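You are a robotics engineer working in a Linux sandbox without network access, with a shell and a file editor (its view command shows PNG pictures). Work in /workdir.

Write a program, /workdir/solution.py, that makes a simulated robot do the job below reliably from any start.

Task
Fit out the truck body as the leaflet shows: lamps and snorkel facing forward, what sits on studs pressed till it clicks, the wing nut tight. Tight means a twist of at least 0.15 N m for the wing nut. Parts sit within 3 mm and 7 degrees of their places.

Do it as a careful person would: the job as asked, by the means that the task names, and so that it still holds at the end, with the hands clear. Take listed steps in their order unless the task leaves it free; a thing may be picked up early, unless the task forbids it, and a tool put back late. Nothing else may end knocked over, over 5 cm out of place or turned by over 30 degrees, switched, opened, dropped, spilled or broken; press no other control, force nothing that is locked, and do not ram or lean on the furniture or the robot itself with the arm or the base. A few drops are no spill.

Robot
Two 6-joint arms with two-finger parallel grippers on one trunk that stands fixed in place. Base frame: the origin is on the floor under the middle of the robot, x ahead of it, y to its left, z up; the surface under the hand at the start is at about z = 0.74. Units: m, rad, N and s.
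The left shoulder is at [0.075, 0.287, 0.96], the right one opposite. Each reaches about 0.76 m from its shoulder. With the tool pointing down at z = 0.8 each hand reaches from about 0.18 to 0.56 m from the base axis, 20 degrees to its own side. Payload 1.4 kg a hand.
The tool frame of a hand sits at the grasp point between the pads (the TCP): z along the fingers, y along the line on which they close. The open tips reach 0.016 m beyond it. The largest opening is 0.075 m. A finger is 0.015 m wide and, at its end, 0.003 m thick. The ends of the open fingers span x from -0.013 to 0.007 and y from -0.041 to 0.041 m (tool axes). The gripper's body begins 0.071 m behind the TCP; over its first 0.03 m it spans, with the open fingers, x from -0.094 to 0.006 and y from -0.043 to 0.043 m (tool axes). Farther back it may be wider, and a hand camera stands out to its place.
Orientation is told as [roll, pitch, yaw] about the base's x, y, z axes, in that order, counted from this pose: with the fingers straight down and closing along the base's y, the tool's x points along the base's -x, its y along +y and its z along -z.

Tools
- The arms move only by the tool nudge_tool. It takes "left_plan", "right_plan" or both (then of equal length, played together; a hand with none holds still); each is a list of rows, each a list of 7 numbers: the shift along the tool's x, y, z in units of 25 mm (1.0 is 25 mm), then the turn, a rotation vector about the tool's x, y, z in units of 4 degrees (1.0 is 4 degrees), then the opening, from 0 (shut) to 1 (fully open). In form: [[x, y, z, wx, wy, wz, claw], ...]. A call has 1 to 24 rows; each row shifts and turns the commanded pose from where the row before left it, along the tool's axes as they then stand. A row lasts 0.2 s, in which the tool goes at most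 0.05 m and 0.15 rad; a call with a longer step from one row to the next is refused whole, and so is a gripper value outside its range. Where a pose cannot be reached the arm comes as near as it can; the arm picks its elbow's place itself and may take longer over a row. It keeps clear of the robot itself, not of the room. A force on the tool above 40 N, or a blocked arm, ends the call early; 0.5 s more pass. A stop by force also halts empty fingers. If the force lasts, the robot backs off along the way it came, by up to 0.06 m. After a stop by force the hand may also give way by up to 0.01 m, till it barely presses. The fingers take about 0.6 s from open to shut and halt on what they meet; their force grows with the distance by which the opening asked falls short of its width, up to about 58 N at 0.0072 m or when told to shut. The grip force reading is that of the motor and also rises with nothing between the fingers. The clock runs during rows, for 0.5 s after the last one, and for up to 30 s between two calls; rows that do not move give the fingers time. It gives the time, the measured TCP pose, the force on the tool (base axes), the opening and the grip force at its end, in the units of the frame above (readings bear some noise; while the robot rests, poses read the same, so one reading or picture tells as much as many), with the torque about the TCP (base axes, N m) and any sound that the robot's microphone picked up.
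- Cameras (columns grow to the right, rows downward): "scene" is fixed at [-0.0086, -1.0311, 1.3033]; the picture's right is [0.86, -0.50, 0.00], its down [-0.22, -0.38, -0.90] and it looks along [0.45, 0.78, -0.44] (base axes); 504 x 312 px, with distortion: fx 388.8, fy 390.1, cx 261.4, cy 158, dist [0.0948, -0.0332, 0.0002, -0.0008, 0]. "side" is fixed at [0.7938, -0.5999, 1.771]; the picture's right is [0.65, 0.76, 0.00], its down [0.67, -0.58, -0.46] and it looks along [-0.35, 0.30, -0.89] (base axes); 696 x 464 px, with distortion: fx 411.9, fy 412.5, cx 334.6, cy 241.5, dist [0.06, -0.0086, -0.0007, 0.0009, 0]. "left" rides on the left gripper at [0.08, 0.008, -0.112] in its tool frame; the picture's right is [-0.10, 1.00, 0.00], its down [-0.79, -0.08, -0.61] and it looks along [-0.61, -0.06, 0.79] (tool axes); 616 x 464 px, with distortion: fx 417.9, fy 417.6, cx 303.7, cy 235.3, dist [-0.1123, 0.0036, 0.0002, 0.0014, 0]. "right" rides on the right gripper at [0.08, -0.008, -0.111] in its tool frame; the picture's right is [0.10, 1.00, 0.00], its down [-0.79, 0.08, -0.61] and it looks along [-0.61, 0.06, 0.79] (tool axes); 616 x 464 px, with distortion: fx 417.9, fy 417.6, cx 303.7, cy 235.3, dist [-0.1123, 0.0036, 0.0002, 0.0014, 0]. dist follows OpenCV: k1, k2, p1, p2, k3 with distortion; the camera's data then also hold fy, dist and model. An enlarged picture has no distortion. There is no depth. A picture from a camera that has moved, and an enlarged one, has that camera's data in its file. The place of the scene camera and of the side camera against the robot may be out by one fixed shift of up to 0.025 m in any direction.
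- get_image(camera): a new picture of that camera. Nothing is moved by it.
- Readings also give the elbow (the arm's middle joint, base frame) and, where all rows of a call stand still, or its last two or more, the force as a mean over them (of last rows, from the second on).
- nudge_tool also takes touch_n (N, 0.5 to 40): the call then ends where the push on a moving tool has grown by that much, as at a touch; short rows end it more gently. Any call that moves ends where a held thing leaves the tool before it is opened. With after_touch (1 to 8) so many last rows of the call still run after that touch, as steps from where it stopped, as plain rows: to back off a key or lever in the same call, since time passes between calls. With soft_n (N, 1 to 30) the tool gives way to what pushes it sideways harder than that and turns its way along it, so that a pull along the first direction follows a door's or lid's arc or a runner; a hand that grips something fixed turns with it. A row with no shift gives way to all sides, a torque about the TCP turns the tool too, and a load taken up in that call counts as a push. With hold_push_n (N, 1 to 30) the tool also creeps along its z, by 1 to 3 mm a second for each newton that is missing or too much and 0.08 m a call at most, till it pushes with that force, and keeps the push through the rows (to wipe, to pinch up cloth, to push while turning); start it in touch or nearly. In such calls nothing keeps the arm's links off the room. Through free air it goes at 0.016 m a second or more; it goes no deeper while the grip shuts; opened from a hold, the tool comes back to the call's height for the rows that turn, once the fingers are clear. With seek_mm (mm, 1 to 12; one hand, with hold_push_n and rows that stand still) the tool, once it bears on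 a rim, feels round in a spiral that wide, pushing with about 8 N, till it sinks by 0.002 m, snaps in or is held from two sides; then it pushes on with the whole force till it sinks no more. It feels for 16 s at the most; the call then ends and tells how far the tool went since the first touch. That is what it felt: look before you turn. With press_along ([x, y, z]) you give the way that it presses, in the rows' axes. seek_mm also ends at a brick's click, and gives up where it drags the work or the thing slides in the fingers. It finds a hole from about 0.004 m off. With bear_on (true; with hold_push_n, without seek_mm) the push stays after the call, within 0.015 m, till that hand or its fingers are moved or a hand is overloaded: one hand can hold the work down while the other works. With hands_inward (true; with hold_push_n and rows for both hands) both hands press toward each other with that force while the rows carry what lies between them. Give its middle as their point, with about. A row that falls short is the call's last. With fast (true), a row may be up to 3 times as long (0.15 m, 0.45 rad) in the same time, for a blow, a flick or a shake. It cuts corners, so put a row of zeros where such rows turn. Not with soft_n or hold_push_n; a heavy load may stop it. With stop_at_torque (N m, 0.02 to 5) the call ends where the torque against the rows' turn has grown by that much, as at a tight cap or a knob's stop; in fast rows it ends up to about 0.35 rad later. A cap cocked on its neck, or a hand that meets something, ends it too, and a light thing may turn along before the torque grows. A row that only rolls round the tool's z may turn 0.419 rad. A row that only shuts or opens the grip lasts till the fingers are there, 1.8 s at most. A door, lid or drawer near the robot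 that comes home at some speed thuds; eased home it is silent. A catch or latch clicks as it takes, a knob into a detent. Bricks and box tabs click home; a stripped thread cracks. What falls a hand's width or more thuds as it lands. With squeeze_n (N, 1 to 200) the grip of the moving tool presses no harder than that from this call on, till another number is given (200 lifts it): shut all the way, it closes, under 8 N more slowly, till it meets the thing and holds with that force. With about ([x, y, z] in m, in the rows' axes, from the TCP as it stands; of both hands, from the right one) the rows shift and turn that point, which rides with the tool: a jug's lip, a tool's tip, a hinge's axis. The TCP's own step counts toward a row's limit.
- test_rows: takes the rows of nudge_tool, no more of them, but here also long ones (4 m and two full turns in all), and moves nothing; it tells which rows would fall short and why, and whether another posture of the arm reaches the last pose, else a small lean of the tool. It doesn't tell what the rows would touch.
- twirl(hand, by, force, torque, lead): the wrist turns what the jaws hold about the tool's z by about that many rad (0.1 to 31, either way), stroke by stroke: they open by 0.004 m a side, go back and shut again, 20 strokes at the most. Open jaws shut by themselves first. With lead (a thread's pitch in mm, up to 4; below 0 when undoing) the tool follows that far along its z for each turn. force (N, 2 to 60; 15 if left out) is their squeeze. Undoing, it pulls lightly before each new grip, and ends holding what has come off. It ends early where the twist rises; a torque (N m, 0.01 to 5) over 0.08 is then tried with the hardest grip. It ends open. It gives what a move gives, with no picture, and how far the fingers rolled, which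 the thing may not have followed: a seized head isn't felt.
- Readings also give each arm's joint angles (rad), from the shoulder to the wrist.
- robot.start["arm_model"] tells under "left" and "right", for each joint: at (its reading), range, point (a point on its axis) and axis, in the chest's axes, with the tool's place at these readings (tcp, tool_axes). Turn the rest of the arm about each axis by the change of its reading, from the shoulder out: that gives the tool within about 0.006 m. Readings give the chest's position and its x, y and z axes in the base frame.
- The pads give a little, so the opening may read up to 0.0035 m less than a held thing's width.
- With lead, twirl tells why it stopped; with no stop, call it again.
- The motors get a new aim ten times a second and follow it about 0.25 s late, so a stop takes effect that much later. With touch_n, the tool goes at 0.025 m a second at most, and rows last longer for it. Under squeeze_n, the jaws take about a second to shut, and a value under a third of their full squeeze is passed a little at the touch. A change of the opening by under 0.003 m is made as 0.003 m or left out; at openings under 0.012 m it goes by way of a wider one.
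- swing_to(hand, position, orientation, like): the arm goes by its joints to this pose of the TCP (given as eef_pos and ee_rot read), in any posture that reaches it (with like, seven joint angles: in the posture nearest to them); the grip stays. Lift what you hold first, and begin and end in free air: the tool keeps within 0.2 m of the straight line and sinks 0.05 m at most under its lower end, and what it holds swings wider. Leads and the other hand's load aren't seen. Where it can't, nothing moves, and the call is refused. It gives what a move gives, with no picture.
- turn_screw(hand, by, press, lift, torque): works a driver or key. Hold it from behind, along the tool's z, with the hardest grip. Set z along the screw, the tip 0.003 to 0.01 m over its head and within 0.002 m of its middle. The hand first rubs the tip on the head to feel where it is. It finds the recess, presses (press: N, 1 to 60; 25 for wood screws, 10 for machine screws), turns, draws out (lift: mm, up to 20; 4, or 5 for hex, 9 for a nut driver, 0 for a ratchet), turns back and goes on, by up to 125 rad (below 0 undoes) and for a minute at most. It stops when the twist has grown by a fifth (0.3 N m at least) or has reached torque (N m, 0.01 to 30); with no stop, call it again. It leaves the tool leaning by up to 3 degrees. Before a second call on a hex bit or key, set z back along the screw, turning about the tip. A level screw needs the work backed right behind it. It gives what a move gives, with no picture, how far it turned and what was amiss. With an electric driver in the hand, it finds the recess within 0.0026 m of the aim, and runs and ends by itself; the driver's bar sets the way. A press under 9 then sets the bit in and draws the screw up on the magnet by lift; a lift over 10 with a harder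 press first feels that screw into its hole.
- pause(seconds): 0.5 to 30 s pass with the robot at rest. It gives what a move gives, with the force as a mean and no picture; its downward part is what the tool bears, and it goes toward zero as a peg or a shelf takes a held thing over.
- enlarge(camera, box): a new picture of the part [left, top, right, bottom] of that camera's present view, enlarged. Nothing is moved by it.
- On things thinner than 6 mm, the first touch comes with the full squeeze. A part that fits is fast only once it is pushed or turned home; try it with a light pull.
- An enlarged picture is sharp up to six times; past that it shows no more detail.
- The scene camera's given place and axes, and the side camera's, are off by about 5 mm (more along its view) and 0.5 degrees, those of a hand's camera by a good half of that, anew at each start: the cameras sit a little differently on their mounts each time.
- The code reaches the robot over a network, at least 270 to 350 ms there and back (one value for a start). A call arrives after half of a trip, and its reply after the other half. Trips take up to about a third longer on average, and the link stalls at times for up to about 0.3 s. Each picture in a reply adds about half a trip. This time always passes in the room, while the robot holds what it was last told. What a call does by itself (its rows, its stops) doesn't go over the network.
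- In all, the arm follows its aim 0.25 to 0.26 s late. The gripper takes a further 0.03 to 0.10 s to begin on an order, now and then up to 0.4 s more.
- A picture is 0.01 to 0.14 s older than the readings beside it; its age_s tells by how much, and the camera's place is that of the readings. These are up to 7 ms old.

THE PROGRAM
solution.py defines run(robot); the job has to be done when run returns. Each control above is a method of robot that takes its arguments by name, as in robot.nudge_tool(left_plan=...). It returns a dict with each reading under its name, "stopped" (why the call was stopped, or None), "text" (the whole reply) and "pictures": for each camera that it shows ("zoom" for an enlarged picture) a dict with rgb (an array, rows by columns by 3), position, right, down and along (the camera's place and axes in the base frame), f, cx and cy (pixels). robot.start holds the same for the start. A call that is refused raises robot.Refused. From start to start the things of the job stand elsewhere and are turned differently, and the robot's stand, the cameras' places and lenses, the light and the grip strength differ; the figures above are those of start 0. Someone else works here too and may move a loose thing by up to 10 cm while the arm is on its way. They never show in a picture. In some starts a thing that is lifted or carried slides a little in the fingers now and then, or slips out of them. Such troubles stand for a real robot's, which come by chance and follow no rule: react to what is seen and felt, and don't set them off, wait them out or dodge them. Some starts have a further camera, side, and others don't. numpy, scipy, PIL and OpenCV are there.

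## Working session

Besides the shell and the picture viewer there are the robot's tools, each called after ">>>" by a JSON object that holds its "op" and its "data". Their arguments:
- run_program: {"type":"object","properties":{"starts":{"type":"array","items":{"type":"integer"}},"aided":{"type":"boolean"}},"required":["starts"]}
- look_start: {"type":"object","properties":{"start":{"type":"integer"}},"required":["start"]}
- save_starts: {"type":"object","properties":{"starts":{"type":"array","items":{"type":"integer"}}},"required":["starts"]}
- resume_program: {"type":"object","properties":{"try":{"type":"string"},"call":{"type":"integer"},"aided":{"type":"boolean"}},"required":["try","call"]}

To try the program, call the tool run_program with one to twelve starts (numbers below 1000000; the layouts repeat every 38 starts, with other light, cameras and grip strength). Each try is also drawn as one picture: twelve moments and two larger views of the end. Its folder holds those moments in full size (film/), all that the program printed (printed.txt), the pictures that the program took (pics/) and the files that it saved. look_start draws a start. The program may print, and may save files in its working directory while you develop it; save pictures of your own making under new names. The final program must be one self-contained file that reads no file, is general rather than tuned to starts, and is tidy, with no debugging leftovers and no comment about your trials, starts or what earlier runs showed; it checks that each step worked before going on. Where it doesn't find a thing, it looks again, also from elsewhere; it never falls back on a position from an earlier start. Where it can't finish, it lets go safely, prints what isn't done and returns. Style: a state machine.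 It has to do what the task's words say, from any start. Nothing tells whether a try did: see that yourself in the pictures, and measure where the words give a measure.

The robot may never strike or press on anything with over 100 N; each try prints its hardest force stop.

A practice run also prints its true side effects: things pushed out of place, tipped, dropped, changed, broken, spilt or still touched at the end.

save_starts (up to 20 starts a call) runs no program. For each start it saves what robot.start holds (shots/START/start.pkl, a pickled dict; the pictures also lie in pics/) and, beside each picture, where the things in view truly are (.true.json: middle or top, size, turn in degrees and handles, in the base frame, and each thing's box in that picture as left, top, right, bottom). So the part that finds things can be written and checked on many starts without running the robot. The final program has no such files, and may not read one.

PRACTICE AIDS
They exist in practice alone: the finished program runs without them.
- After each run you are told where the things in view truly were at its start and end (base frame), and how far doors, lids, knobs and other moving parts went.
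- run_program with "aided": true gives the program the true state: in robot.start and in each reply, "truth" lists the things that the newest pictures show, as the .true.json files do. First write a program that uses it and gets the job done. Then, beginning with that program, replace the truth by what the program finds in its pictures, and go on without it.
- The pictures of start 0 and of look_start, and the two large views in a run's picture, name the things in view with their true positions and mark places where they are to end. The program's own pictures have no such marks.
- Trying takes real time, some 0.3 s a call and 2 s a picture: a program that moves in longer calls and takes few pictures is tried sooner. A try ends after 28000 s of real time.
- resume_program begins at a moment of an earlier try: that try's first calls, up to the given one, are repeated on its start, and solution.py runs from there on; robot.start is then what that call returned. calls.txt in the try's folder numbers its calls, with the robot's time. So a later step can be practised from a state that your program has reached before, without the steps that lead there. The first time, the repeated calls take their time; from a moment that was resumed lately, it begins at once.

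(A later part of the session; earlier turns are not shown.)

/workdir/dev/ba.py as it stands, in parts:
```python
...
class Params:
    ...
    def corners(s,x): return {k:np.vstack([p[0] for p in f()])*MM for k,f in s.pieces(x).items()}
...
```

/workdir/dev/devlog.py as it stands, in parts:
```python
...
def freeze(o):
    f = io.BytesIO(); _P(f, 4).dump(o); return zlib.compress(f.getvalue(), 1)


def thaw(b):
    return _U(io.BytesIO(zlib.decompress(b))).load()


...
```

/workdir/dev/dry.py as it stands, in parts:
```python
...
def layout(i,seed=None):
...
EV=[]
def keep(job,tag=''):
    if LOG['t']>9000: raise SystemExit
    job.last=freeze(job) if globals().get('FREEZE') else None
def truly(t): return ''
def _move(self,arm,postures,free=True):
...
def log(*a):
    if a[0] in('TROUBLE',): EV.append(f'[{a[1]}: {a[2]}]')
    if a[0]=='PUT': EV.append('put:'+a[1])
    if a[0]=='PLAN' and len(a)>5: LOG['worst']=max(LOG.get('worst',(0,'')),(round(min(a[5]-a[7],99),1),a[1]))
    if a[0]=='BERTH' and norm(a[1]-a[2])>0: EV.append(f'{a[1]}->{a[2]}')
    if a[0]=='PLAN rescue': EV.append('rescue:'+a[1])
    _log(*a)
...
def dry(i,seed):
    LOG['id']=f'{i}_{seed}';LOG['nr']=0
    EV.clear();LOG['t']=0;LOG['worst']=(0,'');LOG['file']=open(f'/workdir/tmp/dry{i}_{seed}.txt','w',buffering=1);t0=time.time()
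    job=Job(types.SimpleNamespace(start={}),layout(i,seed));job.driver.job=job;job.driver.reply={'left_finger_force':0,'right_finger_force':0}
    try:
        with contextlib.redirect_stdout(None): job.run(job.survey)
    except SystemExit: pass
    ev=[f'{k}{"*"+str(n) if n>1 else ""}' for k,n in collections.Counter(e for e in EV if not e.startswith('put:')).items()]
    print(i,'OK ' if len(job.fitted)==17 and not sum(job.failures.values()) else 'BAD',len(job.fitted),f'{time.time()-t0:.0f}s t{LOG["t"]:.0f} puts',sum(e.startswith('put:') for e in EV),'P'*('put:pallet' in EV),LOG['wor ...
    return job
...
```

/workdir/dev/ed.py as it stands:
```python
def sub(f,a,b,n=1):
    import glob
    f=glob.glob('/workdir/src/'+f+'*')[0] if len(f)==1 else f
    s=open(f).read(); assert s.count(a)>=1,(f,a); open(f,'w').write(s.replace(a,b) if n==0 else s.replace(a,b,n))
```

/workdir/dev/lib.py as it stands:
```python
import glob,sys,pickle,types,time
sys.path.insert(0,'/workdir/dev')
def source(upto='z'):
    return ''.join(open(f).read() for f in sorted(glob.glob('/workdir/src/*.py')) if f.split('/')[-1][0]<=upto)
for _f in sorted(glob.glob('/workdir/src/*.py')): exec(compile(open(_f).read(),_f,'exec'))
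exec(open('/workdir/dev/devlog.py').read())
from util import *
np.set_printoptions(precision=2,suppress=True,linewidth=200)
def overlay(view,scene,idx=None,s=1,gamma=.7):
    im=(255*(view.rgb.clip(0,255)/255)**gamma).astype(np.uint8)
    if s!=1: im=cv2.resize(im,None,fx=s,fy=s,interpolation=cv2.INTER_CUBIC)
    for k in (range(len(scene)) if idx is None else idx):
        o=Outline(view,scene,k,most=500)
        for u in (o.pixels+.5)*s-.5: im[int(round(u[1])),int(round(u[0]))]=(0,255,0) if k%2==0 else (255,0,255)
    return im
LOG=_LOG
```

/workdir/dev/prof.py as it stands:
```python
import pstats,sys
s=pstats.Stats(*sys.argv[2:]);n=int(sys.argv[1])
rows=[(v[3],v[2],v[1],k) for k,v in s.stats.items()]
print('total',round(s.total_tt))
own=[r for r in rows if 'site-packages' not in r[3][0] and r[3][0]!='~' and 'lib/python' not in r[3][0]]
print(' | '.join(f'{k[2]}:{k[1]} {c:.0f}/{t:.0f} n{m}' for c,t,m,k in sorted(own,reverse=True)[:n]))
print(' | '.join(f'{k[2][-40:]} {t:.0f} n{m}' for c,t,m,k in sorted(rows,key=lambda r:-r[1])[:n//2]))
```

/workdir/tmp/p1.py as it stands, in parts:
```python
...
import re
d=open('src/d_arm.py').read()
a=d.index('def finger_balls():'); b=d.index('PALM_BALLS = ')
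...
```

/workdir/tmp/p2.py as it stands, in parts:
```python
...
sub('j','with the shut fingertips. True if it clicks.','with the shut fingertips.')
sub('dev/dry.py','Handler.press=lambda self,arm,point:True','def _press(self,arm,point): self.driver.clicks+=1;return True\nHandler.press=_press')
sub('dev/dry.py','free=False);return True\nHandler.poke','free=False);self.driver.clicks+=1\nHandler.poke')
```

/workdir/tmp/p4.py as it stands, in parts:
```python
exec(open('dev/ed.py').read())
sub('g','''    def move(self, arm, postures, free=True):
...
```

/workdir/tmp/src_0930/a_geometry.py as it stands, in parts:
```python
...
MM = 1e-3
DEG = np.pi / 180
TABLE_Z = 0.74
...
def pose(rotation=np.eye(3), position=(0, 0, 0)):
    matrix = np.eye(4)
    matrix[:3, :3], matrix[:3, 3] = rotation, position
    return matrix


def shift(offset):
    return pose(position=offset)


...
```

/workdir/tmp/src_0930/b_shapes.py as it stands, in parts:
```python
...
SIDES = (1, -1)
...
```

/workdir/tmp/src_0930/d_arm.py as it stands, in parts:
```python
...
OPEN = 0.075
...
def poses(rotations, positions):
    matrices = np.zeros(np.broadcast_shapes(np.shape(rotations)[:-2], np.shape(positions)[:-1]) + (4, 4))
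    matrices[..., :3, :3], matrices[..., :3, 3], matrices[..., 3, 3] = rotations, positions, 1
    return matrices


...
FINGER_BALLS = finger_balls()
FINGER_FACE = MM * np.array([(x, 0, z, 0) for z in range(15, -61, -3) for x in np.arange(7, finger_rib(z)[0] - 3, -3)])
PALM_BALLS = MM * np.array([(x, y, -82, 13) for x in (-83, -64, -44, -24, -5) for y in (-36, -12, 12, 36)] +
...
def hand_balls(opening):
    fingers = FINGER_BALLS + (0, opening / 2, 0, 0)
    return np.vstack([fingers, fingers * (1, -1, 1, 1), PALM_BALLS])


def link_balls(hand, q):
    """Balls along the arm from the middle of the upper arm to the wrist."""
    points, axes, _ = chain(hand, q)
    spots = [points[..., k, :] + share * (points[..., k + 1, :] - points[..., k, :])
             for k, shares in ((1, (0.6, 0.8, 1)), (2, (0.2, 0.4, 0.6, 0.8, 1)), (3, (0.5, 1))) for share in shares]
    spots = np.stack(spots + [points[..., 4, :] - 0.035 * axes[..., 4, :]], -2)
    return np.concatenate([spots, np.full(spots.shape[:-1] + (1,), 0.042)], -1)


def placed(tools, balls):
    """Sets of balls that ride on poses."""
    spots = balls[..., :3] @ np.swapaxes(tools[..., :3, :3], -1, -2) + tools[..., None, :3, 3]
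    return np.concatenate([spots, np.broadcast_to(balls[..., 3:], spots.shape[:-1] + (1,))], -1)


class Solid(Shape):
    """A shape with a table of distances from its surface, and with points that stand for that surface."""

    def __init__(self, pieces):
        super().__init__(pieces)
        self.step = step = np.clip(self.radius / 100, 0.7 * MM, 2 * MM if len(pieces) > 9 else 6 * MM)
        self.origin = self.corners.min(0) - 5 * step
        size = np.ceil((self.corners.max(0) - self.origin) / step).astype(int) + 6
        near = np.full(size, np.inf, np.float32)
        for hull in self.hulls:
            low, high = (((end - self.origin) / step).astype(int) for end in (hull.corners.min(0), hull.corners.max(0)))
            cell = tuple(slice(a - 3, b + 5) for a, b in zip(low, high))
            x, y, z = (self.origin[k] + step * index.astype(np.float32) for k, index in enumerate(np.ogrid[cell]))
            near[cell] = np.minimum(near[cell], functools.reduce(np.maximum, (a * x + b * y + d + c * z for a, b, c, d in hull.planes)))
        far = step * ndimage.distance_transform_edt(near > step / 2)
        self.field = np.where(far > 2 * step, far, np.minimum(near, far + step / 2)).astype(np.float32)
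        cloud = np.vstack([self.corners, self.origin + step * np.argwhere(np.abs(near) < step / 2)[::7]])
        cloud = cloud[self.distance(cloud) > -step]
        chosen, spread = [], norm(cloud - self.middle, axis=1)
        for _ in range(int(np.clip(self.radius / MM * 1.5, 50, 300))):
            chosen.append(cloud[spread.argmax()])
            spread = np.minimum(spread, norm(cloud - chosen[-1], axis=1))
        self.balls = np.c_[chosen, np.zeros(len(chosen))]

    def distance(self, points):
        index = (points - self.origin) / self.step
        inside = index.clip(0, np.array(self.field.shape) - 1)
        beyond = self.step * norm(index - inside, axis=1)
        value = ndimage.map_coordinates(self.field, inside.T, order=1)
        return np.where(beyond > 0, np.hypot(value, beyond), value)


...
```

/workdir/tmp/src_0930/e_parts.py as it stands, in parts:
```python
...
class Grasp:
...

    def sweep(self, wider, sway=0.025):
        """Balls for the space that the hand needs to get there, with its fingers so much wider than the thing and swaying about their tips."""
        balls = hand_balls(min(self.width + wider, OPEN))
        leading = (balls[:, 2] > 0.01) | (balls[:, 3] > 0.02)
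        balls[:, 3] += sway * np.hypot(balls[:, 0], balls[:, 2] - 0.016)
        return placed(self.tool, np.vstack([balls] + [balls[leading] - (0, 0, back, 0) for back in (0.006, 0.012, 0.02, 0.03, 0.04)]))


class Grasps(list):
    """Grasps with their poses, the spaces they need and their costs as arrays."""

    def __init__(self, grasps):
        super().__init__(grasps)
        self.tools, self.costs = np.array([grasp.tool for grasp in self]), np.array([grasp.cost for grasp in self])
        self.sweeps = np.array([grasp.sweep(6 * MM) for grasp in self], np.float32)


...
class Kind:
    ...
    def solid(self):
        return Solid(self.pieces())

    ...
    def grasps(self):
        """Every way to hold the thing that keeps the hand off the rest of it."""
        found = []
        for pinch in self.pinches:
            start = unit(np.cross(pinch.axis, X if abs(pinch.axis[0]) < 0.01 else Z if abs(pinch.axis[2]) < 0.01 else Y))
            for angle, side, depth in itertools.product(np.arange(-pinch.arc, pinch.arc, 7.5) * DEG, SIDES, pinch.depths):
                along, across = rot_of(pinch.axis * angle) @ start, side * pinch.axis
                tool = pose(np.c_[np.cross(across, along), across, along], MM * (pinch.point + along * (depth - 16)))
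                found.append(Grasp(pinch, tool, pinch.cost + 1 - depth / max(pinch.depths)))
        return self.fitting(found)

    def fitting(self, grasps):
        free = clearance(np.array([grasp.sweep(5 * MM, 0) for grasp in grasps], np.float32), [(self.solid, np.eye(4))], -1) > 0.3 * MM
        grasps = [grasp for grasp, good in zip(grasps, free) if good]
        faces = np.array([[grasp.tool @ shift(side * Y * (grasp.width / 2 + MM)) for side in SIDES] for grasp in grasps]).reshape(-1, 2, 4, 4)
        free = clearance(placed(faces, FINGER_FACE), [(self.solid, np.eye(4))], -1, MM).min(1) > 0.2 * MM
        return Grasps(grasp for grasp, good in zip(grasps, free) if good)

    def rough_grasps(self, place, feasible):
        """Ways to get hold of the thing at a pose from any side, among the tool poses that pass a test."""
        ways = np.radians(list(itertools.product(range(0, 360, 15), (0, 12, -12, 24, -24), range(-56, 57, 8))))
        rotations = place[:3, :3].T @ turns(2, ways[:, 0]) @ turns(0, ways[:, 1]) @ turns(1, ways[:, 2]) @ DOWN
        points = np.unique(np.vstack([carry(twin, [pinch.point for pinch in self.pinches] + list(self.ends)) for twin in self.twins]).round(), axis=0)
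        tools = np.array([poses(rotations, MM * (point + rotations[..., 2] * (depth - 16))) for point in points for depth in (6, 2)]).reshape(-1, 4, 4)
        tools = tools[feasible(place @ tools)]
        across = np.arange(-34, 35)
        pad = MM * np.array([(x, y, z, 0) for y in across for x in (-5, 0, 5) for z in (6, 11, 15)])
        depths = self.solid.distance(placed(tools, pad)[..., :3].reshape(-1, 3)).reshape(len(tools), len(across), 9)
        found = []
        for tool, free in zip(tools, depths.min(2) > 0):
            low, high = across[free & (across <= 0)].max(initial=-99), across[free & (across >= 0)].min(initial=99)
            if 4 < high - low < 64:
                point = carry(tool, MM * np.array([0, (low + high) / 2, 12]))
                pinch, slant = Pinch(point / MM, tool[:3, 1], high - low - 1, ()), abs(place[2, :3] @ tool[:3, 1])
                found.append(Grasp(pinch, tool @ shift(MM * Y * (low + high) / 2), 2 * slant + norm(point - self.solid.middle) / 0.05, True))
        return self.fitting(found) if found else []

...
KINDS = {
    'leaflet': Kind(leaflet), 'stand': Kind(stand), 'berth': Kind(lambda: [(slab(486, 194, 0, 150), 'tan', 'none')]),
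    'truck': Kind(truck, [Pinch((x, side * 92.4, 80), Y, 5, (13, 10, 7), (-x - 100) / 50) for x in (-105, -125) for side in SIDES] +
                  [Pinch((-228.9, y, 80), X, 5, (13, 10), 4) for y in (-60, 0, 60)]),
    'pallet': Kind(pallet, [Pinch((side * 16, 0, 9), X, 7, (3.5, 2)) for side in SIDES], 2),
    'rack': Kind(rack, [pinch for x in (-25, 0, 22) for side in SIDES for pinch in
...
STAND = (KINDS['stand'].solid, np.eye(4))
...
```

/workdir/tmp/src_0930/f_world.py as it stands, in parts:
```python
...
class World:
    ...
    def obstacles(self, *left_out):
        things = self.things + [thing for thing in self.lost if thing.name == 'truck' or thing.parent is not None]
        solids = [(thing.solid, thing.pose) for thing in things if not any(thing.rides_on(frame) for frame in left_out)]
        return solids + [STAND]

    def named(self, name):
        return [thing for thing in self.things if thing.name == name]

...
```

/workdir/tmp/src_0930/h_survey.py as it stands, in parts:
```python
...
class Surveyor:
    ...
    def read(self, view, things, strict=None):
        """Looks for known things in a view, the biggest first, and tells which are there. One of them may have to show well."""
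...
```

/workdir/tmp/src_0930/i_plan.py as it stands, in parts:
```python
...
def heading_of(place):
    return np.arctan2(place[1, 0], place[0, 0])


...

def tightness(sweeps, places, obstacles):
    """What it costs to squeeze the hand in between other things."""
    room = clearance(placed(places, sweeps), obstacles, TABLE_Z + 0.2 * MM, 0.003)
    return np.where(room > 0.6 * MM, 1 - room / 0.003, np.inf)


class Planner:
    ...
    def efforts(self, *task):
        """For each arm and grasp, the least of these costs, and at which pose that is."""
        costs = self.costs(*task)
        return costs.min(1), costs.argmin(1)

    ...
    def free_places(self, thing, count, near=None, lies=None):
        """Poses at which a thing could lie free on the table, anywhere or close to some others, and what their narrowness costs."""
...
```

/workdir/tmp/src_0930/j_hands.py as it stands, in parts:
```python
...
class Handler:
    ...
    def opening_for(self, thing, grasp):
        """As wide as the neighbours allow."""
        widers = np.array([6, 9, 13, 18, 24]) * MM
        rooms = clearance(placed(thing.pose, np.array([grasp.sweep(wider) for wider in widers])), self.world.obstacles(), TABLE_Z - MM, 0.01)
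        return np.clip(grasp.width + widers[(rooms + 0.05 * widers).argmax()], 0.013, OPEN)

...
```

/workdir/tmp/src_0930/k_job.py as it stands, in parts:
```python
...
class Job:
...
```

```bash
cd /workdir; cat > tmp/e.py <<'E'
exec(open('dev/ed.py').read())
s=open('src/d_arm.py').read()
i=s.index('def placed(tools, balls):'); j=s.index('class Solid(Shape):')
s=s[:i]+'''def placed(tools, balls):
    """Sets of balls that ride on poses."""
    turn = np.swapaxes(tools, -1, -2).astype(balls.dtype)
    offset = turn[..., 3:, :].copy()
    turn[..., 3, :3] = offset[..., 3] = 0
    return balls @ turn + offset


'''+s[j:]
i=s.index('    def distance(self, points):')
s=s[:i]+'''    def gaps(self, balls, place):
        """How far some balls, one in each column, are from the solid at a pose."""
        into = np.float32(place[:3, :3].T / self.step)
        index = into @ balls[:3] - np.float32(into @ place[:3, 3] + self.origin / self.step)[:, None]
        inside = np.minimum(np.maximum(index, 0), np.float32(self.field.shape)[:, None] - 1)
        beyond, value = self.step * np.sqrt(((index - inside) ** 2).sum(0)), self.field[tuple((inside + 0.5).astype(np.intp))]
        close = np.flatnonzero(np.abs(np.maximum(value, beyond) - balls[3]) < 3 * self.step)
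        value[close] = ndimage.map_coordinates(self.field, inside[:, close], order=1)
        return np.where(beyond > 0, np.hypot(value, beyond), value) - balls[3]


def clearance(balls, obstacles, floor=TABLE_Z, enough=0.04):
    """For each set of balls, its least distance from the table and from a list of (solid, pose)."""
    x, y, z, radii = flat = np.ascontiguousarray(balls.reshape(-1, 4).T, np.float32)
    bottoms, places = z - radii, np.array([place for _, place in obstacles]).reshape(-1, 4, 4)
    boxes = np.array([(solid.middle, solid.half) for solid, _ in obstacles]).reshape(-1, 2, 3)
    middles = (places[:, :3, :3] * boxes[:, :1]).sum(2) + places[:, :3, 3]
    halves = (np.abs(places[:, :3, :3]) * boxes[:, 1:]).sum(2) + enough
    low, high = flat.min(1, initial=9), flat.max(1, initial=-9)
    least = np.minimum(bottoms - floor, enough)
    for k in np.flatnonzero(((middles + halves > low[:3] - high[3]) & (middles - halves < high[:3] + high[3])).all(1)):
        middle, half = middles[k].tolist(), halves[k].tolist()
        near = np.flatnonzero((bottoms < middle[2] + half[2]) & (np.abs(y - middle[1]) - radii < half[1]))
        near = near[np.abs(x[near] - middle[0]) - radii[near] < half[0]]
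        if len(near):
            least[near] = np.minimum(least[near], obstacles[k][0].gaps(flat[:, near], places[k]))
    return least.reshape(balls.shape[:-1]).min(-1).astype(float)
'''
s=s.replace('''        self.step = step = np.clip(self.radius / 100, 0.7 * MM, 2 * MM if len(pieces) > 9 else 6 * MM)
        self.origin = self.corners.min(0) - 5 * step
''','''        self.step = step = float(np.clip(self.radius / 100, 0.7 * MM, 2 * MM if len(pieces) > 9 else 6 * MM))
        self.origin, self.half = self.corners.min(0) - 5 * step, self.corners.max(0) - self.middle
''')
s=s.replace("cloud = cloud[self.distance(cloud) > -step]","cloud = cloud[self.gaps(np.c_[cloud, np.zeros(len(cloud))].T, np.eye(4)) > -step]")
s=s.replace('''def link_balls(hand, q):''','''def sweeps(tools, openings, sway=0.025):
    """Balls for the space that hands need to get to some poses, with their fingers open so wide and swaying about their tips."""
    balls = np.array([hand_balls(0), hand_balls(1)])
    leading = (balls[0, :, 2] > 0.01) | (balls[0, :, 3] > 0.02)
    balls[..., 3] += sway * np.hypot(balls[..., 0], balls[..., 2] - 0.016)
    shut, wide = np.float32(np.hstack([balls] + [balls[:, leading] - (0, 0, back, 0) for back in (0.006, 0.012, 0.02, 0.03, 0.04)]))
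    return placed(tools, shut + np.float32(np.minimum(openings, OPEN))[:, None, None] * (wide - shut))


def link_balls(hand, q):''')
open('src/d_arm.py','w').write(s)
s=open('src/e_parts.py').read()
i=s.index('\n    def sweep(self, wider'); j=s.index('\n\nclass Grasps(list):')
s=s[:i]+s[j:]
open('src/e_parts.py','w').write(s)
sub('e', """        self.tools, self.costs = np.array([grasp.tool for grasp in self]), np.array([grasp.cost for grasp in self])
        self.sweeps = np.array([grasp.sweep(6 * MM) for grasp in self], np.float32)
""", """        self.tools = np.array([grasp.tool for grasp in self]).reshape(-1, 4, 4)
        self.costs, self.widths = np.array([grasp.cost for grasp in self]), np.array([grasp.width for grasp in self])

    @functools.cached_property
    def sweeps(self):
        return sweeps(self.tools, self.widths + 6 * MM)

    def where(self, good):
        return Grasps(itertools.compress(self, good))
""")
sub('e', """        free = clearance(np.array([grasp.sweep(5 * MM, 0) for grasp in grasps], np.float32), [(self.solid, np.eye(4))], -1) > 0.3 * MM
        grasps = [grasp for grasp, good in zip(grasps, free) if good]
        faces = np.array([[grasp.tool @ shift(side * Y * (grasp.width / 2 + MM)) for side in SIDES] for grasp in grasps]).reshape(-1, 2, 4, 4)
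        free = clearance(placed(faces, FINGER_FACE), [(self.solid, np.eye(4))], -1, MM).min(1) > 0.2 * MM
        return Grasps(grasp for grasp, good in zip(grasps, free) if good)
""", """        grasps, itself = Grasps(grasps), [(self.solid, np.eye(4))]
        grasps = grasps.where(clearance(sweeps(grasps.tools, grasps.widths + 5 * MM, 0), itself, -1, MM) > 0.3 * MM)
        faces = grasps.tools[:, None] @ poses(np.eye(3), np.outer(grasps.widths / 2 + MM, SIDES)[..., None] * Y)
        return grasps.where(clearance(placed(faces, FINGER_FACE), itself, -1, MM).min(1) > 0.2 * MM)
""")
sub('e', """        pad = MM * np.array([(x, y, z, 0) for y in across for x in (-5, 0, 5) for z in (6, 11, 15)])
        depths = self.solid.distance(placed(tools, pad)[..., :3].reshape(-1, 3)).reshape(len(tools), len(across), 9)
        found = []
        for tool, free in zip(tools, depths.min(2) > 0):
            low, high = across[free & (across <= 0)].max(initial=-99), across[free & (across >= 0)].min(initial=99)
            if 4""", """        pad = MM * np.float32([(x, y, z, 0) for y in across for x in (-5, 0, 5) for z in (6, 11, 15)])
        free = clearance(placed(tools, pad).reshape(-1, len(across), 9, 4), [(self.solid, np.eye(4))], -1, MM) > 0
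        found = []
        for tool, low, high in zip(tools, np.where(free & (across <= 0), across, -99).max(1), np.where(free & (across >= 0), across, 99).min(1)):
            if 4""")
sub('e', "        return self.fitting(found) if found else []", "        return self.fitting(found)")
sub('d', "FINGER_FACE = MM * np.array(", "FINGER_FACE = MM * np.float32(")
sub('j', "clearance(placed(thing.pose, np.array([grasp.sweep(wider) for wider in widers])), self", "clearance(sweeps(thing.pose @ grasp.tool, grasp.width + widers), self")
sub('i', "def tightness(sweeps, places, obstacles):", "def tightness(spaces, places, obstacles):")
sub('i', "clearance(placed(places, sweeps), obstacles", "clearance(placed(places, spaces), obstacles")
E
python tmp/e.py; cat > tmp/t.py <<'E'
exec(open('/workdir/dev/lib.py').read())
t=time.time()
for n,k in KINDS.items():
    k.solid;t1=time.time()
    print(n,len(k.grasps) if k.pinches else 0,k.solid.field.shape,k.solid.step,end=' | ')
print(time.time()-t)
E
OMP_NUM_THREADS=1 python tmp/t.py; python -c "import numpy;print(numpy.__version__)"; grep -n "TROUBLE\|PLAN\|BERTH\|TAKE\|PUT" tmp/dry2_1.txt | tail -32 | cut -c1-170;  grep -n "TROUBLE\|PLAN\|BERTH\|TAKE\|PUT" tmp/dry5_1.txt | tail -22 | cut -c1-170
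```

```text
leaflet 0 (80, 172, 110) 0.0026446927987953534 | stand 0 (56, 165, 132) 0.005696766626780493 | berth 0 (190, 83, 67) 0.002721819244549498 | truck 235 (254, 108, 89) 0.002 | pallet 56 (114, 131, 28) 0.0007 | rack 1748 (142, 164, 42) 0.0010399944697892325 | lamp 1076 (32, 40, 52) 0.0007 | board 192 (154, 51, 22) 0.0007 | case 384 (92, 64, 52) 0.0007 | snorkel 1010 (40, 36, 112) 0.0007 | winch 540 (43, 77, 49) 0.0007 | bull bar 548 (39, 185, 107) 0.0007930642352157507 | water can 576 (33, 59, 76) 0.0007 | fuel can 576 (33, 59, 76) 0.0007 | cooler 384 (61, 84, 63) 0.0007 | extinguisher 288 (31, 31, 77) 0.0007 | tyre 28 (145, 145, 59) 0.0007 | nut 624 (31, 57, 38) 0.0007 | 4.9884443283081055
2.3.5
136: 950.8 TAKE snorkel left (0, 0, 63) [0 1 0] lean 7.50 q [-1.09 0.62 1.62 0.89 1.73 1.68]
144:1010.6 PLAN winch direct inf best 6.22 further 5.71 take 0.03 final 0.82 211
145:1010.6 TAKE winch right (0, 0, 18) [0 1 0] lean 3.00 q [-0.45 0.47 2.23 0.56 1.51 0.55]
148:1041.4 PUT winch [0.33 -0.28 0.75] lean 3.00
150:1063.8 PLAN winch direct 4.21 best 4.21 further 3.04 take 0.03 final 0.82 211
151:1063.8 TAKE winch right (0, 0, 18) [0 1 0] lean 25.50 q [-0.49 0.52 2.42 0.34 1.09 1.48]
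154:1094.2 PUT winch [0.30 -0.25 0.74] lean 49.50
156:1122.4 PLAN winch direct 1.70 best 1.70 further 0.00 take 0.03 final 0.82 1
157:1122.4 TAKE winch right (0, 0, 18) [0 1 0] lean 30.00 q [-0.06 0.23 2.56 0.30 1.02 -1.30]
165:1180.4 PLAN bull bar direct 0.32 best 0.32 further 0.00 take 0.09 final 0.23 1
166:1180.4 TAKE bull bar right (0, 0, 72.1) [1 0 0] lean 7.50 q [-0.66 0.72 1.47 0.93 1.63 0.85]
174:1235.1 PLAN water can direct 0.64 best 0.64 further 0.00 take 0.29 final 0.08 1
175:1235.1 TAKE water can left (0, 0, 31) [0 1 0] lean 15.00 q [-0.10 1.11 0.83 1.03 1.82 0.88]
184:1292.4 PLAN fuel can direct 0.13 best 0.13 further 0.00 take 0.04 final 0.08 1
185:1292.4 TAKE fuel can left (0, 0, 31) [0 1 0] lean 0.00 q [0.57 0.56 1.90 0.69 1.60 -1.60]
194:1344.9 PLAN cooler direct 0.11 best 0.11 further 0.00 take 0.03 final 0.08 1
195:1344.9 TAKE cooler left (0, 0, 28) [0 1 0] lean 0.00 q [0.58 0.44 2.13 0.58 1.60 -0.31]
203:1399.6 PLAN extinguisher direct 0.34 best 0.34 further 0.00 take 0.03 final 0.09 1
204:1399.6 TAKE extinguisher left (0, 0, 28) [0 1 0] lean 7.50 q [0.53 0.39 2.25 0.63 1.54 0.45]
213:1452.3 PLAN tyre direct 0.70 best 0.70 further 0.00 take 0.25 final 0.14 1
214:1452.3 TAKE tyre left (0, 0, 28) [0 1 0] lean 22.50 q [0.28 0.97 1.15 0.64 1.59 -0.06]
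223:1504.2 BERTH [0.42 0.16] [0.42 0.16] []
224:1504.2 PLAN rescue nut 1.81 2.21
225:1504.2 TAKE nut left [-4.75 4.89 6.32] [0.28 0.49 -0.83] lean 26.67 q [0.01 0.30 2.45 0.70 1.96 1.83]
227:1538.0 PUT nut [0.32 -0.22 0.75] lean 30.89
229:1577.3 PLAN nut direct inf best 4.18 further 2.39 take 0.03 final 0.15 211
230:1577.3 TAKE nut right (0, 0, 13) [0 1 0] lean 22.50 q [0.11 0.32 2.45 0.29 1.16 -1.19]
233:1619.6 PUT nut [0.30 -0.24 0.74] lean 41.50
235:1645.0 PLAN nut direct 1.44 best 1.44 further 0.00 take 0.02 final 0.15 1
236:1645.0 TAKE nut left (0, 0, 13) [0 1 0] lean 30.00 q [-1.10 1.12 0.94 0.58 1.83 0.39]
245:1728.1 PLAN tow [4.66 4.56 4.65 4.86 5.29 5.19 2.19]
246:1728.1 TAKE truck left (-125, -92.4, 80) [0 1 0] lean 22.50 q [0.05 0.14 2.25 0.76 2.00 1.57]
281:2453.6 PLAN nut direct inf best inf further 0.00 take 0.34 final 0.10 211
282:2453.6 TROUBLE choose no way to move the nut was found
283:2453.6 BERTH [0.44 -0.08] [0.44 -0.08] []
284:2453.6 PLAN nut direct inf best inf further 0.00 take 0.34 final 0.10 211
285:2453.6 TROUBLE choose no way to move the nut was found
286:2453.6 BERTH [0.44 -0.08] [0.44 -0.08] []
287:2453.6 PLAN nut direct inf best inf further 0.00 take 0.34 final 0.10 211
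288:2453.6 TROUBLE choose no way to move the nut was found
289:2453.6 BERTH [0.44 -0.08] [0.44 -0.08] []
290:2453.6 PLAN nut direct inf best inf further 0.00 take 0.34 final 0.10 211
291:2453.6 TROUBLE choose no way to move the nut was found
292:2453.6 BERTH [0.44 -0.08] [0.44 -0.08] []
293:2453.6 PLAN nut direct inf best inf further 0.00 take 0.34 final 0.10 211
294:2453.6 TROUBLE choose no way to move the nut was found
295:2453.6 BERTH [0.44 -0.08] [0.44 -0.08] []
296:2453.6 PLAN nut direct inf best inf further 0.00 take 0.34 final 0.10 211
297:2453.6 TROUBLE choose no way to move the nut was found
298:2453.6 PLAN tow [4.50 5.32 3.90]
299:2453.6 TAKE truck right (-105, 92.4, 80) [0 1 0] lean 37.50 q [0.16 0.23 2.19 0.60 0.92 -1.44]
301:2497.5 PLAN pallet direct 0.93 best 0.93 further 0.00 take 0.02 final 0.77 1
302:2497.5 TAKE pallet left (16, 0, 9) [1 0 0] lean 7.50 q [-0.11 0.28 2.41 0.37 1.70 1.18]
305:2530.1 PUT pallet [0.31 0.11 0.74] lean 7.50
```

```bash
cd /workdir; grep -n "TROUBLE\|PLAN\|BERTH\|TAKE\|PUT" tmp/dry2_1.txt | head -70 | cut -c1-150 | grep -v "TAKE lamp\|PUT lamp"; sed -n 270,281p tmp/dry5_1.txt | cut -c1-150; grep -n "def board" -A14 src/b_shapes.py;  grep -n "def pallet" -A6 src/b_shapes.py; grep -n "def wing_nut" -A8 src/b_shapes.py
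```

```text
1:   0.0 BERTH [0.41 -0.04] [0.42 0.16] ['tyre', 'cooler', 'fuel can']
2:   0.0 PLAN tyre direct inf best 2.88 further 2.33 take 0.09 final 0.14 142
3:   0.0 TAKE tyre left (0, 0, 28) [0 1 0] lean 22.50 q [0.13 0.70 1.66 0.41 1.50 -0.28]
6:  32.0 PUT tyre [0.57 0.45 0.74] lean 22.50
8:  54.4 PLAN cooler direct inf best 2.26 further 1.96 take 0.03 final 0.08 61
9:  54.4 TAKE cooler left (0, 0, 28) [0 1 0] lean 15.00 q [0.05 0.47 2.18 0.65 1.81 -0.91]
12:  86.8 PUT cooler [0.29 0.43 0.74] lean 15.00
14: 109.4 PLAN rescue fuel can 0.60 1.08
15: 109.4 TAKE fuel can left [0.44 0.33 29.08] [-0.60 0.80 0] lean 16.00 q [-0.42 1.13 0.79 0.93 1.63 0.06]
17: 141.8 PUT fuel can [0.38 0.45 0.74] lean 16.00
19: 167.4 PLAN tow [3.95 3.95 4.79 4.69 4.59 4.49 1.49]
20: 167.4 TAKE truck left (-105, 92.4, 80) [0 1 0] lean 15.00 q [-0.33 0.84 1.28 0.92 1.85 -1.96]
22: 227.1 BERTH [0.42 0.16] [0.42 0.16] []
23: 227.1 PLAN rack direct 2.64 best 2.57 further 2.32 take 0.07 final 0.10 91
24: 227.1 TAKE rack right (0, -76.8, 29.3) [0 1 0] lean 0.00 q [-0.15 0.87 1.40 0.93 1.53 -1.08]
27: 258.5 PUT rack [0.40 -0.18 0.74] lean 0.00
29: 281.7 PLAN rack direct 0.70 best 0.70 further 0.00 take 0.03 final 0.10 1
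30: 281.7 TAKE rack left (0, -76.8, 29.3) [0 1 0] lean 15.00 q [-1.04 1.14 0.80 0.99 1.79 0.75]
39: 360.1 PLAN lamp direct 4.58 best 4.58 further 0.00 take 0.04 final 0.40 211
48: 419.3 PLAN lamp direct 4.56 best 4.56 further 0.00 take 0.04 final 0.34 211
57: 473.2 PLAN lamp direct 4.83 best 4.83 further 0.00 take 0.04 final 0.24 211
66: 526.5 PLAN lamp direct inf best 6.07 further 4.86 take 0.40 final 0.19 211
72: 586.7 PLAN lamp direct 3.36 best 3.36 further 0.00 take 0.03 final 0.19 211
81: 647.2 PLAN board direct 2.20 best 2.20 further 0.00 take 0.82 final 1.01 1
82: 647.2 TAKE board left (0, 0, 5) [0 1 0] lean 0.00 q [-0.92 0.56 1.94 0.62 1.61 0.30]
90: 715.2 PLAN rescue board 2.24 inf
91: 715.2 TROUBLE choose no free place for the board was found
92: 715.2 BERTH [0.42 0.16] [0.42 0.16] []
93: 715.2 PLAN rescue board 2.24 inf
94: 715.2 TROUBLE choose no free place for the board was found
95: 715.2 BERTH [0.42 0.16] [0.42 0.16] []
96: 715.2 PLAN rescue board 2.24 inf
97: 715.2 TROUBLE choose no free place for the board was found
98: 715.2 BERTH [0.42 0.16] [0.42 0.16] []
99: 715.2 PLAN rescue board 2.24 inf
100: 715.2 TROUBLE choose no free place for the board was found
101: 715.2 BERTH [0.42 0.16] [0.42 0.16] []
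102: 715.2 PLAN rescue board 2.24 inf
103: 715.2 TROUBLE choose no free place for the board was found
104: 715.2 BERTH [0.42 0.16] [0.42 0.16] []
105: 715.2 PLAN rescue board 2.24 inf
106: 715.2 TROUBLE choose no free place for the board was found
107: 715.2 BERTH [0.42 0.16] [0.42 0.16] []
108: 715.2 PLAN case direct inf best 2.35 further 2.09 take 0.04 final 0.22 61
109: 715.2 TAKE case right (0, 0, 21) [0 1 0] lean 15.00 q [0.29 0.51 2.22 0.69 1.44 0.40]
112: 748.6 PUT case [0.32 -0.14 0.74] lean 15.00
114: 770.6 PLAN case direct 0.51 best 0.51 further 0.00 take 0.04 final 0.22 1
115: 770.6 TAKE case left (0, 0, 21) [1 0 0] lean 15.00 q [-1.02 1.00 1.11 0.76 1.69 0.31]
123: 835.8 PLAN snorkel direct inf best 7.47 further 6.70 take 0.05 final 0.14 211
124: 835.8 TAKE snorkel right (0, 0, 22) [1 0 0] lean 10.50 q [-0.64 0.52 2.19 0.60 1.70 -1.00]
127: 866.8 PUT snorkel [0.28 -0.53 0.75] lean 10.50
129: 887.6 PLAN snorkel direct inf best 3.91 further 1.95 take 0.03 final 0.14 211
130: 887.6 TAKE snorkel right (0, 0, 22) [1 0 0] lean 48.00 q [-0.46 0.55 2.21 0.50 2.37 1.70]
133: 922.4 PUT snorkel [0.27 -0.05 0.74] lean 45.00
135: 950.8 PLAN snorkel direct 0.45 best 0.45 further 0.00 take 0.04 final 0.14 1
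136: 950.8 TAKE snorkel left (0, 0, 63) [0 1 0] lean 7.50 q [-1.09 0.62 1.62 0.89 1.73 1.68]
144:1010.6 PLAN winch direct inf best 6.22 further 5.71 take 0.03 final 0.82 211
145:1010.6 TAKE winch right (0, 0, 18) [0 1 0] lean 3.00 q [-0.45 0.47 2.23 0.56 1.51 0.55]
148:1041.4 PUT winch [0.33 -0.28 0.75] lean 3.00
150:1063.8 PLAN winch direct 4.21 best 4.21 further 3.04 take 0.03 final 0.82 211
151:1063.8 TAKE winch right (0, 0, 18) [0 1 0] lean 25.50 q [-0.49 0.52 2.42 0.34 1.09 1.48]
154:1094.2 PUT winch [0.30 -0.25 0.74] lean 49.50
156:1122.4 PLAN winch direct 1.70 best 1.70 further 0.00 take 0.03 final 0.82 1
157:1122.4 TAKE winch right (0, 0, 18) [0 1 0] lean 30.00 q [-0.06 0.23 2.56 0.30 1.02 -1.30]
2380.8 PLAN tyre direct 0.35 best 0.35 further 0.00 take 0.07 final 0.09 1
2380.8 TAKE tyre right (0, 0, 28) [0 1 0] lean 7.50 q [0.95 0.54 1.91 0.52 1.57 -0.13]
2423.0   shut 16.00 of 16.00 0 [0.00 0.00 -0.00 -0.00 -0.00 0.00]
2426.3   in hand [-0.00 -0.00 0.00 0.00 0.00 -0.00] [13.30 9.73 7.07 3.63 3.15 4.75]
2426.3 FIT tyre right lean 7.50 q [0.16 0.42 1.82 0.76 1.65 0.63]
2442.6   hover 11.61 [0.00 -0.00 82.00 -0.00 -0.00 -0.00] [10.36 11.14 3.27 3.88 3.03 4.39]
2446.7   hover 0.38 [-0.65 -0.45 45.50 0.00 -0.00 0.00] [9.99 11.22 3.22 3.88 3.03 4.39]
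2448.4   sink 0.00
2448.4 ENTERED tyre 0
2453.6 LEFT tyre True False [0.00 -0.00 0.00 -0.00 -0.00 -0.00] 
2453.6 BERTH [0.44 -0.08] [0.44 -0.08] []
2453.6 PLAN nut direct inf best inf further 0.00 take 0.34 final 0.10 211
110:def board():
111-    top = 7.6
112-    return [(slab(99.6, 27.8, 0, top), 'orange', 'all')] + \
113-           [(disc(2.8, (top - -0.0, top + 1 / 20), at=(side * 29.0, 0, 0), sides=12), 'hole', 'outline') for side in SIDES]
114-
115-
116-def pallet():
117-    width, deck = 83.7, 3.6
118-    return [(slab(71.5, width, 0, deck), 'wood', 'outline')] + [(slab(7.6, width, deck, 11.5) + (side * 16.0, 0, 0), 'wood', 'all') for side in SIDES]
119-
120-
121-def latches(spacing, reach, low, high):
122-    return [(slab(6, 1, low, high) + (way * spacing, side * (reach - 1 / 2), 0), 'steel', 'outline') for way in SIDES for side in SIDES]
123-
124-
116:def pallet():
117-    width, deck = 83.7, 3.6
118-    return [(slab(71.5, width, 0, deck), 'wood', 'outline')] + [(slab(7.6, width, deck, 11.5) + (side * 16.0, 0, 0), 'wood', 'all') for side in SIDES]
119-
120-
121-def latches(spacing, reach, low, high):
122-    return [(slab(6, 1, low, high) + (way * spacing, side * (reach - 1 / 2), 0), 'steel', 'outline') for way in SIDES for side in SIDES]
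182:def wing_nut():
183-    wing = [(5, 1.7), (15.2, 7.8), (15.9, 12.1), (15.6, 17.1), (13.4, 18.7), (9.1, 17.7), (5, 10.9)]
184-    thick = 1.8
185-    return [(lathe([(6.5, 0), (6.9, 0.3), (6.8, 10.4), (6.5, 10.6)]), 'brass', 'outline')] + \
186-           [(prism([(side * u, v) for u, v in wing], 0, (-thick, thick)), 'brass', 'outline') for side in SIDES]
187-
188-
189-def leaflet():
190-    return [(prism([(0, 0), (2, 0), (151, 259), (149, 260)], 1, (-212, 212)), 'white', 'outline'),
```

```bash
cd /workdir; python - <<'E'
s=open('dev/dry.py').read()
s=s.replace("    job.last=freeze(job) if globals().get('FREEZE') else None\n","    LOG['last']=freeze(job)\n")
s=s.replace("    if a[0] in('TROUBLE',): EV.append(f'[{a[1]}: {a[2]}]')\n","""    if a[0] in('TROUBLE',):
        if not any(e[0]=='[' for e in EV): open(f'/workdir/tmp/tr_{LOG["id"]}.z','wb').write(LOG['last'])
        EV.append(f'[{a[1]}: {a[2]}]')
        if sum(e[0]=='[' for e in EV)>=int(os.environ.get('FAILS',4)): raise SystemExit
""")
s=s.replace("job=Job(types.SimpleNamespace(start={}),layout(i,seed));job.driver.job=job","job=Job(types.SimpleNamespace(start={}),layout(i,seed));job.driver.robot=None;job.driver.job=job")
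open('dev/dry.py','w').write(s)
E
export OMP_NUM_THREADS=1; (python -m cProfile -o /workdir/tmp/p0.prof dev/dry.py 1 2 > tmp/o0.txt 2>&1 &  python -m cProfile -o /workdir/tmp/p1.prof dev/dry.py 1 5 > tmp/o1.txt 2>&1; wait); cat tmp/o0.txt tmp/o1.txt; python dev/prof.py 50 tmp/p0.prof tmp/p1.prof
```

```text
2 BAD 6 60s t715 puts 5  lamp 4.8 [ 0.41 -0.04]->[0.42 0.16] rescue:fuel can tow rescue:board*3 [choose: no free place for the board was found]*3
5 BAD 16 88s t2538 puts 22 P nut 99 [ 0.51 -0.02]->[ 0.44 -0.08] tow rescue:lamp [choose: no way to move the nut was found]*3
total 149
<module>:1 149/0 n2 | dry:96 147/0 n2 | run:17 142/0 n2 | choose:54 106/0 n57 | costs:83 70/9 n9258 | efforts:101 65/0 n8547 | route:147 65/6 n55 | bring:192 57/0 n47 | berth:242 49/0 n9 | clearance:178 45/15 n63303 | strain:48 29/3 n18516 | cost:246 27/0 n711 | ease:227 23/0 n259 | tightness:70 21/0 n8881 | <genexpr>:248 21/0 n2528 | reach:236 21/0 n1817 | gaps:167 19/10 n62805 | rough_grasps:114 18/0 n19 | rough_grasps:116 17/2 n19 | go:17 17/0 n102 | travel:243 17/0 n102 | effects:144 14/2 n37372 | placed:135 13/13 n56491 | route2:88 13/0 n121 | route:212 13/1 n121 | chain:32 12/5 n58977 | fetch:92 11/0 n49 | _move:20 10/0 n575 | backward:55 10/6 n44198 | room:194 10/0 n1303 | cramped:214 10/0 n1174 | take:47 10/0 n51 | clear:75 9/0 n10 | aside:201 9/0 n8 | tool:151 8/0 n22620 | rescue:176 8/0 n5 | put_down:102 8/0 n27 | put_down:135 8/0 n27 | grasps:98 7/1 n29 | shyness:29 7/0 n14507 | strokes:106 7/0 n711 | fit:108 7/0 n22 | thread:252 6/0 n121 | fitting:110 6/0 n48 | elbow_room:187 6/1 n1972 | solid:67 6/0 n36 | __init__:146 6/1 n36 | approach:179 5/0 n22 | link_balls:126 5/1 n15625 | turns:17 5/5 n399818
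clearance 15 n63303 | placed 13 n56491 | gaps 10 n62805 | ethod 'reduce' of 'numpy.ufunc' objects> 10 n722486 | costs 9 n9258 | backward 6 n44198 | route 6 n55 | <built-in method numpy.array> 6 n588521 | chain 5 n58977 | turns 5 n399818 | y.ndimage._nd_image.geometric_transform> 4 n62805 | built-in method numpy.ascontiguousarray> 3 n63742 | stack 3 n190408 | strain 3 n18516 | cross 2 n79704 | od 'nonzero' of 'numpy.ndarray' objects> 2 n281123 | e._nd_image.euclidean_feature_transform> 2 n36 | patial._distance_pybind.cdist_euclidean> 2 n4465 | normalize_axis_tuple 2 n537013 | displaced 2 n38109 | effects 2 n37372 | rough_grasps 2 n19 | hod 'astype' of 'numpy.ndarray' objects> 2 n344550 | link_balls 1 n15625 | moveaxis 1 n246110
```

```bash
cd /workdir; cat dev/top.py | head -30; cat > tmp/t.py <<'E'
exec(open('/workdir/dev/dry.py').read().split("if __name__")[0])
job=thaw(open('/workdir/tmp/tr_2_1.z','rb').read());W=job.world;P=job.planner
b=[t for t in W.named('board') if t.parent is None][0];print(b.pose[:3,3],heading_of(b.pose)/DEG,W.named('truck')[0].pose[:3,3])
g=b.kind.grasps
for obs,n in ((W.obstacles(b),'all'),([STAND],'stand'),([o for o in W.obstacles(b) if o[0] is not KINDS['truck'].solid],'notruck'),([o for o in W.obstacles(b) if o[0] is not KINDS['pallet'].solid],'nopallet')):
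    print(n,P.efforts(g,b.pose@b.kind.twins,obs)[0].min(1))
pl,nar=P.free_places(b,30)
print([round(P.efforts(g,p@b.kind.twins,W.obstacles(b))[0].min(),1) for p in pl])
job=thaw(open('/workdir/tmp/tr_5_1.z','rb').read());W=job.world;P=job.planner
n=W.named('nut')[0];print(n.pose);g=n.kind.grasps
tk=P.efforts(g,n.pose@n.kind.twins,W.obstacles(n))[0]
for a,k in zip(*np.nonzero(np.isfinite(tk))): print(a,g[k].pinch.point,g[k].tool[:3,2],round(tk[a,k],1),end=' | ')
E
OMP_NUM_THREADS=1 python tmp/t.py
```

```text
def top(worlds,extra=(),name='/workdir/tmp/a.png'):
    ims=[]
    for W in worlds:
        im=np.full((380,720,3),255,np.uint8);px=lambda p:np.int32(np.c_[(0.65-p[:,1])*500,(0.88-p[:,0])*500])
        axes,lo,hi=Planner(W).table();cv2.polylines(im,[px(carry(axes,np.array([(lo[0],lo[1],0),(hi[0],lo[1],0),(hi[0],hi[1],0),(lo[0],hi[1],0)])))],True,(200,200,200))
        for s in SHOULDERS.values(): cv2.circle(im,tuple(map(int,px(s[None])[0])),290,(220,220,255))
        for n,sol,p in [(t.name,t.solid,t.pose) for t in W.things]+[('',*STAND)]+[('',*e) for e in extra]:
            for h in sol.hulls: cv2.polylines(im,[cv2.convexHull(px(carry(p,h.corners)))],True,(90,90,90))
            cv2.putText(im,n[:5],tuple(map(int,px(carry(p,sol.middle)[None])[0])),0,.4,(0,0,255))
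        ims.append(im)
    if len(ims)%2: ims.append(ims[0]*0)
    cv2.imwrite(name,np.vstack([np.hstack(ims[i:i+2]) for i in range(0,len(ims),2)]))Traceback (most recent call last):
  File "/workdir/tmp/t.py", line 2, in <module>
    job=thaw(open('/workdir/tmp/tr_2_1.z','rb').read());W=job.world;P=job.planner
             ~~~~^^^^^^^^^^^^^^^^^^^^^^^^^^^^^^
FileNotFoundError: [Errno 2] No such file or directory: '/workdir/tmp/tr_2_1.z'
```

```bash
cd /workdir; sed -i "s/e\[0\]=='\['/e[0]=='{'/g; s/EV.append(f'\[{a\[1\]}: {a\[2\]}\]')/EV.append('{'+f'{a[1]}: {a[2]}'+'}')/" dev/dry.py; export OMP_NUM_THREADS=1 FAILS=1; (python dev/dry.py 1 2 &  python dev/dry.py 1 5; wait); python tmp/t.py
```

```text
2 BAD 6 45s t715 puts 5  lamp 4.8 [ 0.41 -0.04]->[0.42 0.16] rescue:fuel can tow rescue:board {choose: no free place for the board was found}
5 BAD 16 65s t2538 puts 22 P nut 99 [ 0.51 -0.02]->[ 0.44 -0.08] tow rescue:lamp {choose: no way to move the nut was found}
[0.21 0.04 0.75] -72.0 [0.42 0.16 0.74]
all [inf inf]
stand [inf inf]
notruck [inf inf]
nopallet [inf inf]
[np.float64(0.6), np.float64(0.6), np.float64(1.7), np.float64(1.4), np.float64(0.7), np.float64(0.8), np.float64(0.5), np.float64(0.6), np.float64(0.6), np.float64(inf), np.float64(inf), np.float64(0.6), np.float64(0.5), np.float64(0.6), np.float64(0.5), np.float64(0.5), np.float64(inf), np.float64(1.5), np.float64(0.6), np.float64(1.0), np.float64(inf), np.float64(1.3), np.float64(inf), np.float64(0.5), np.float64(inf), np.float64(inf), np.float64(1.4), np.float64(0.5), np.float64(inf), np.float64(0.5)]
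[[ 0.08  0.35 -0.93  0.26]
 [ 0.03 -0.94 -0.35  0.23]
 [-1.    0.   -0.09  0.75]
 [ 0.    0.    0.    1.  ]]
0 (0, 0, 13) [0.87 0.   0.5 ] 0.9 | 0 (0, 0, 13) [0.92 0.   0.38] 0.6 | 0 (0, 0, 13) [0.97 0.   0.26] 0.7 | 0 (0, 0, 13) [0.97 0.   0.26] 0.3 | 0 (0, 0, 13) [-0.97  0.    0.26] 0.7 | 0 (0, 0, 13) [-0.97  0.    0.26] 0.3 | 0 (0, 0, 13) [-0.92  0.    0.38] 0.6 | 0 (0, 0, 13) [-0.87  0.    0.5 ] 0.9 | 
```

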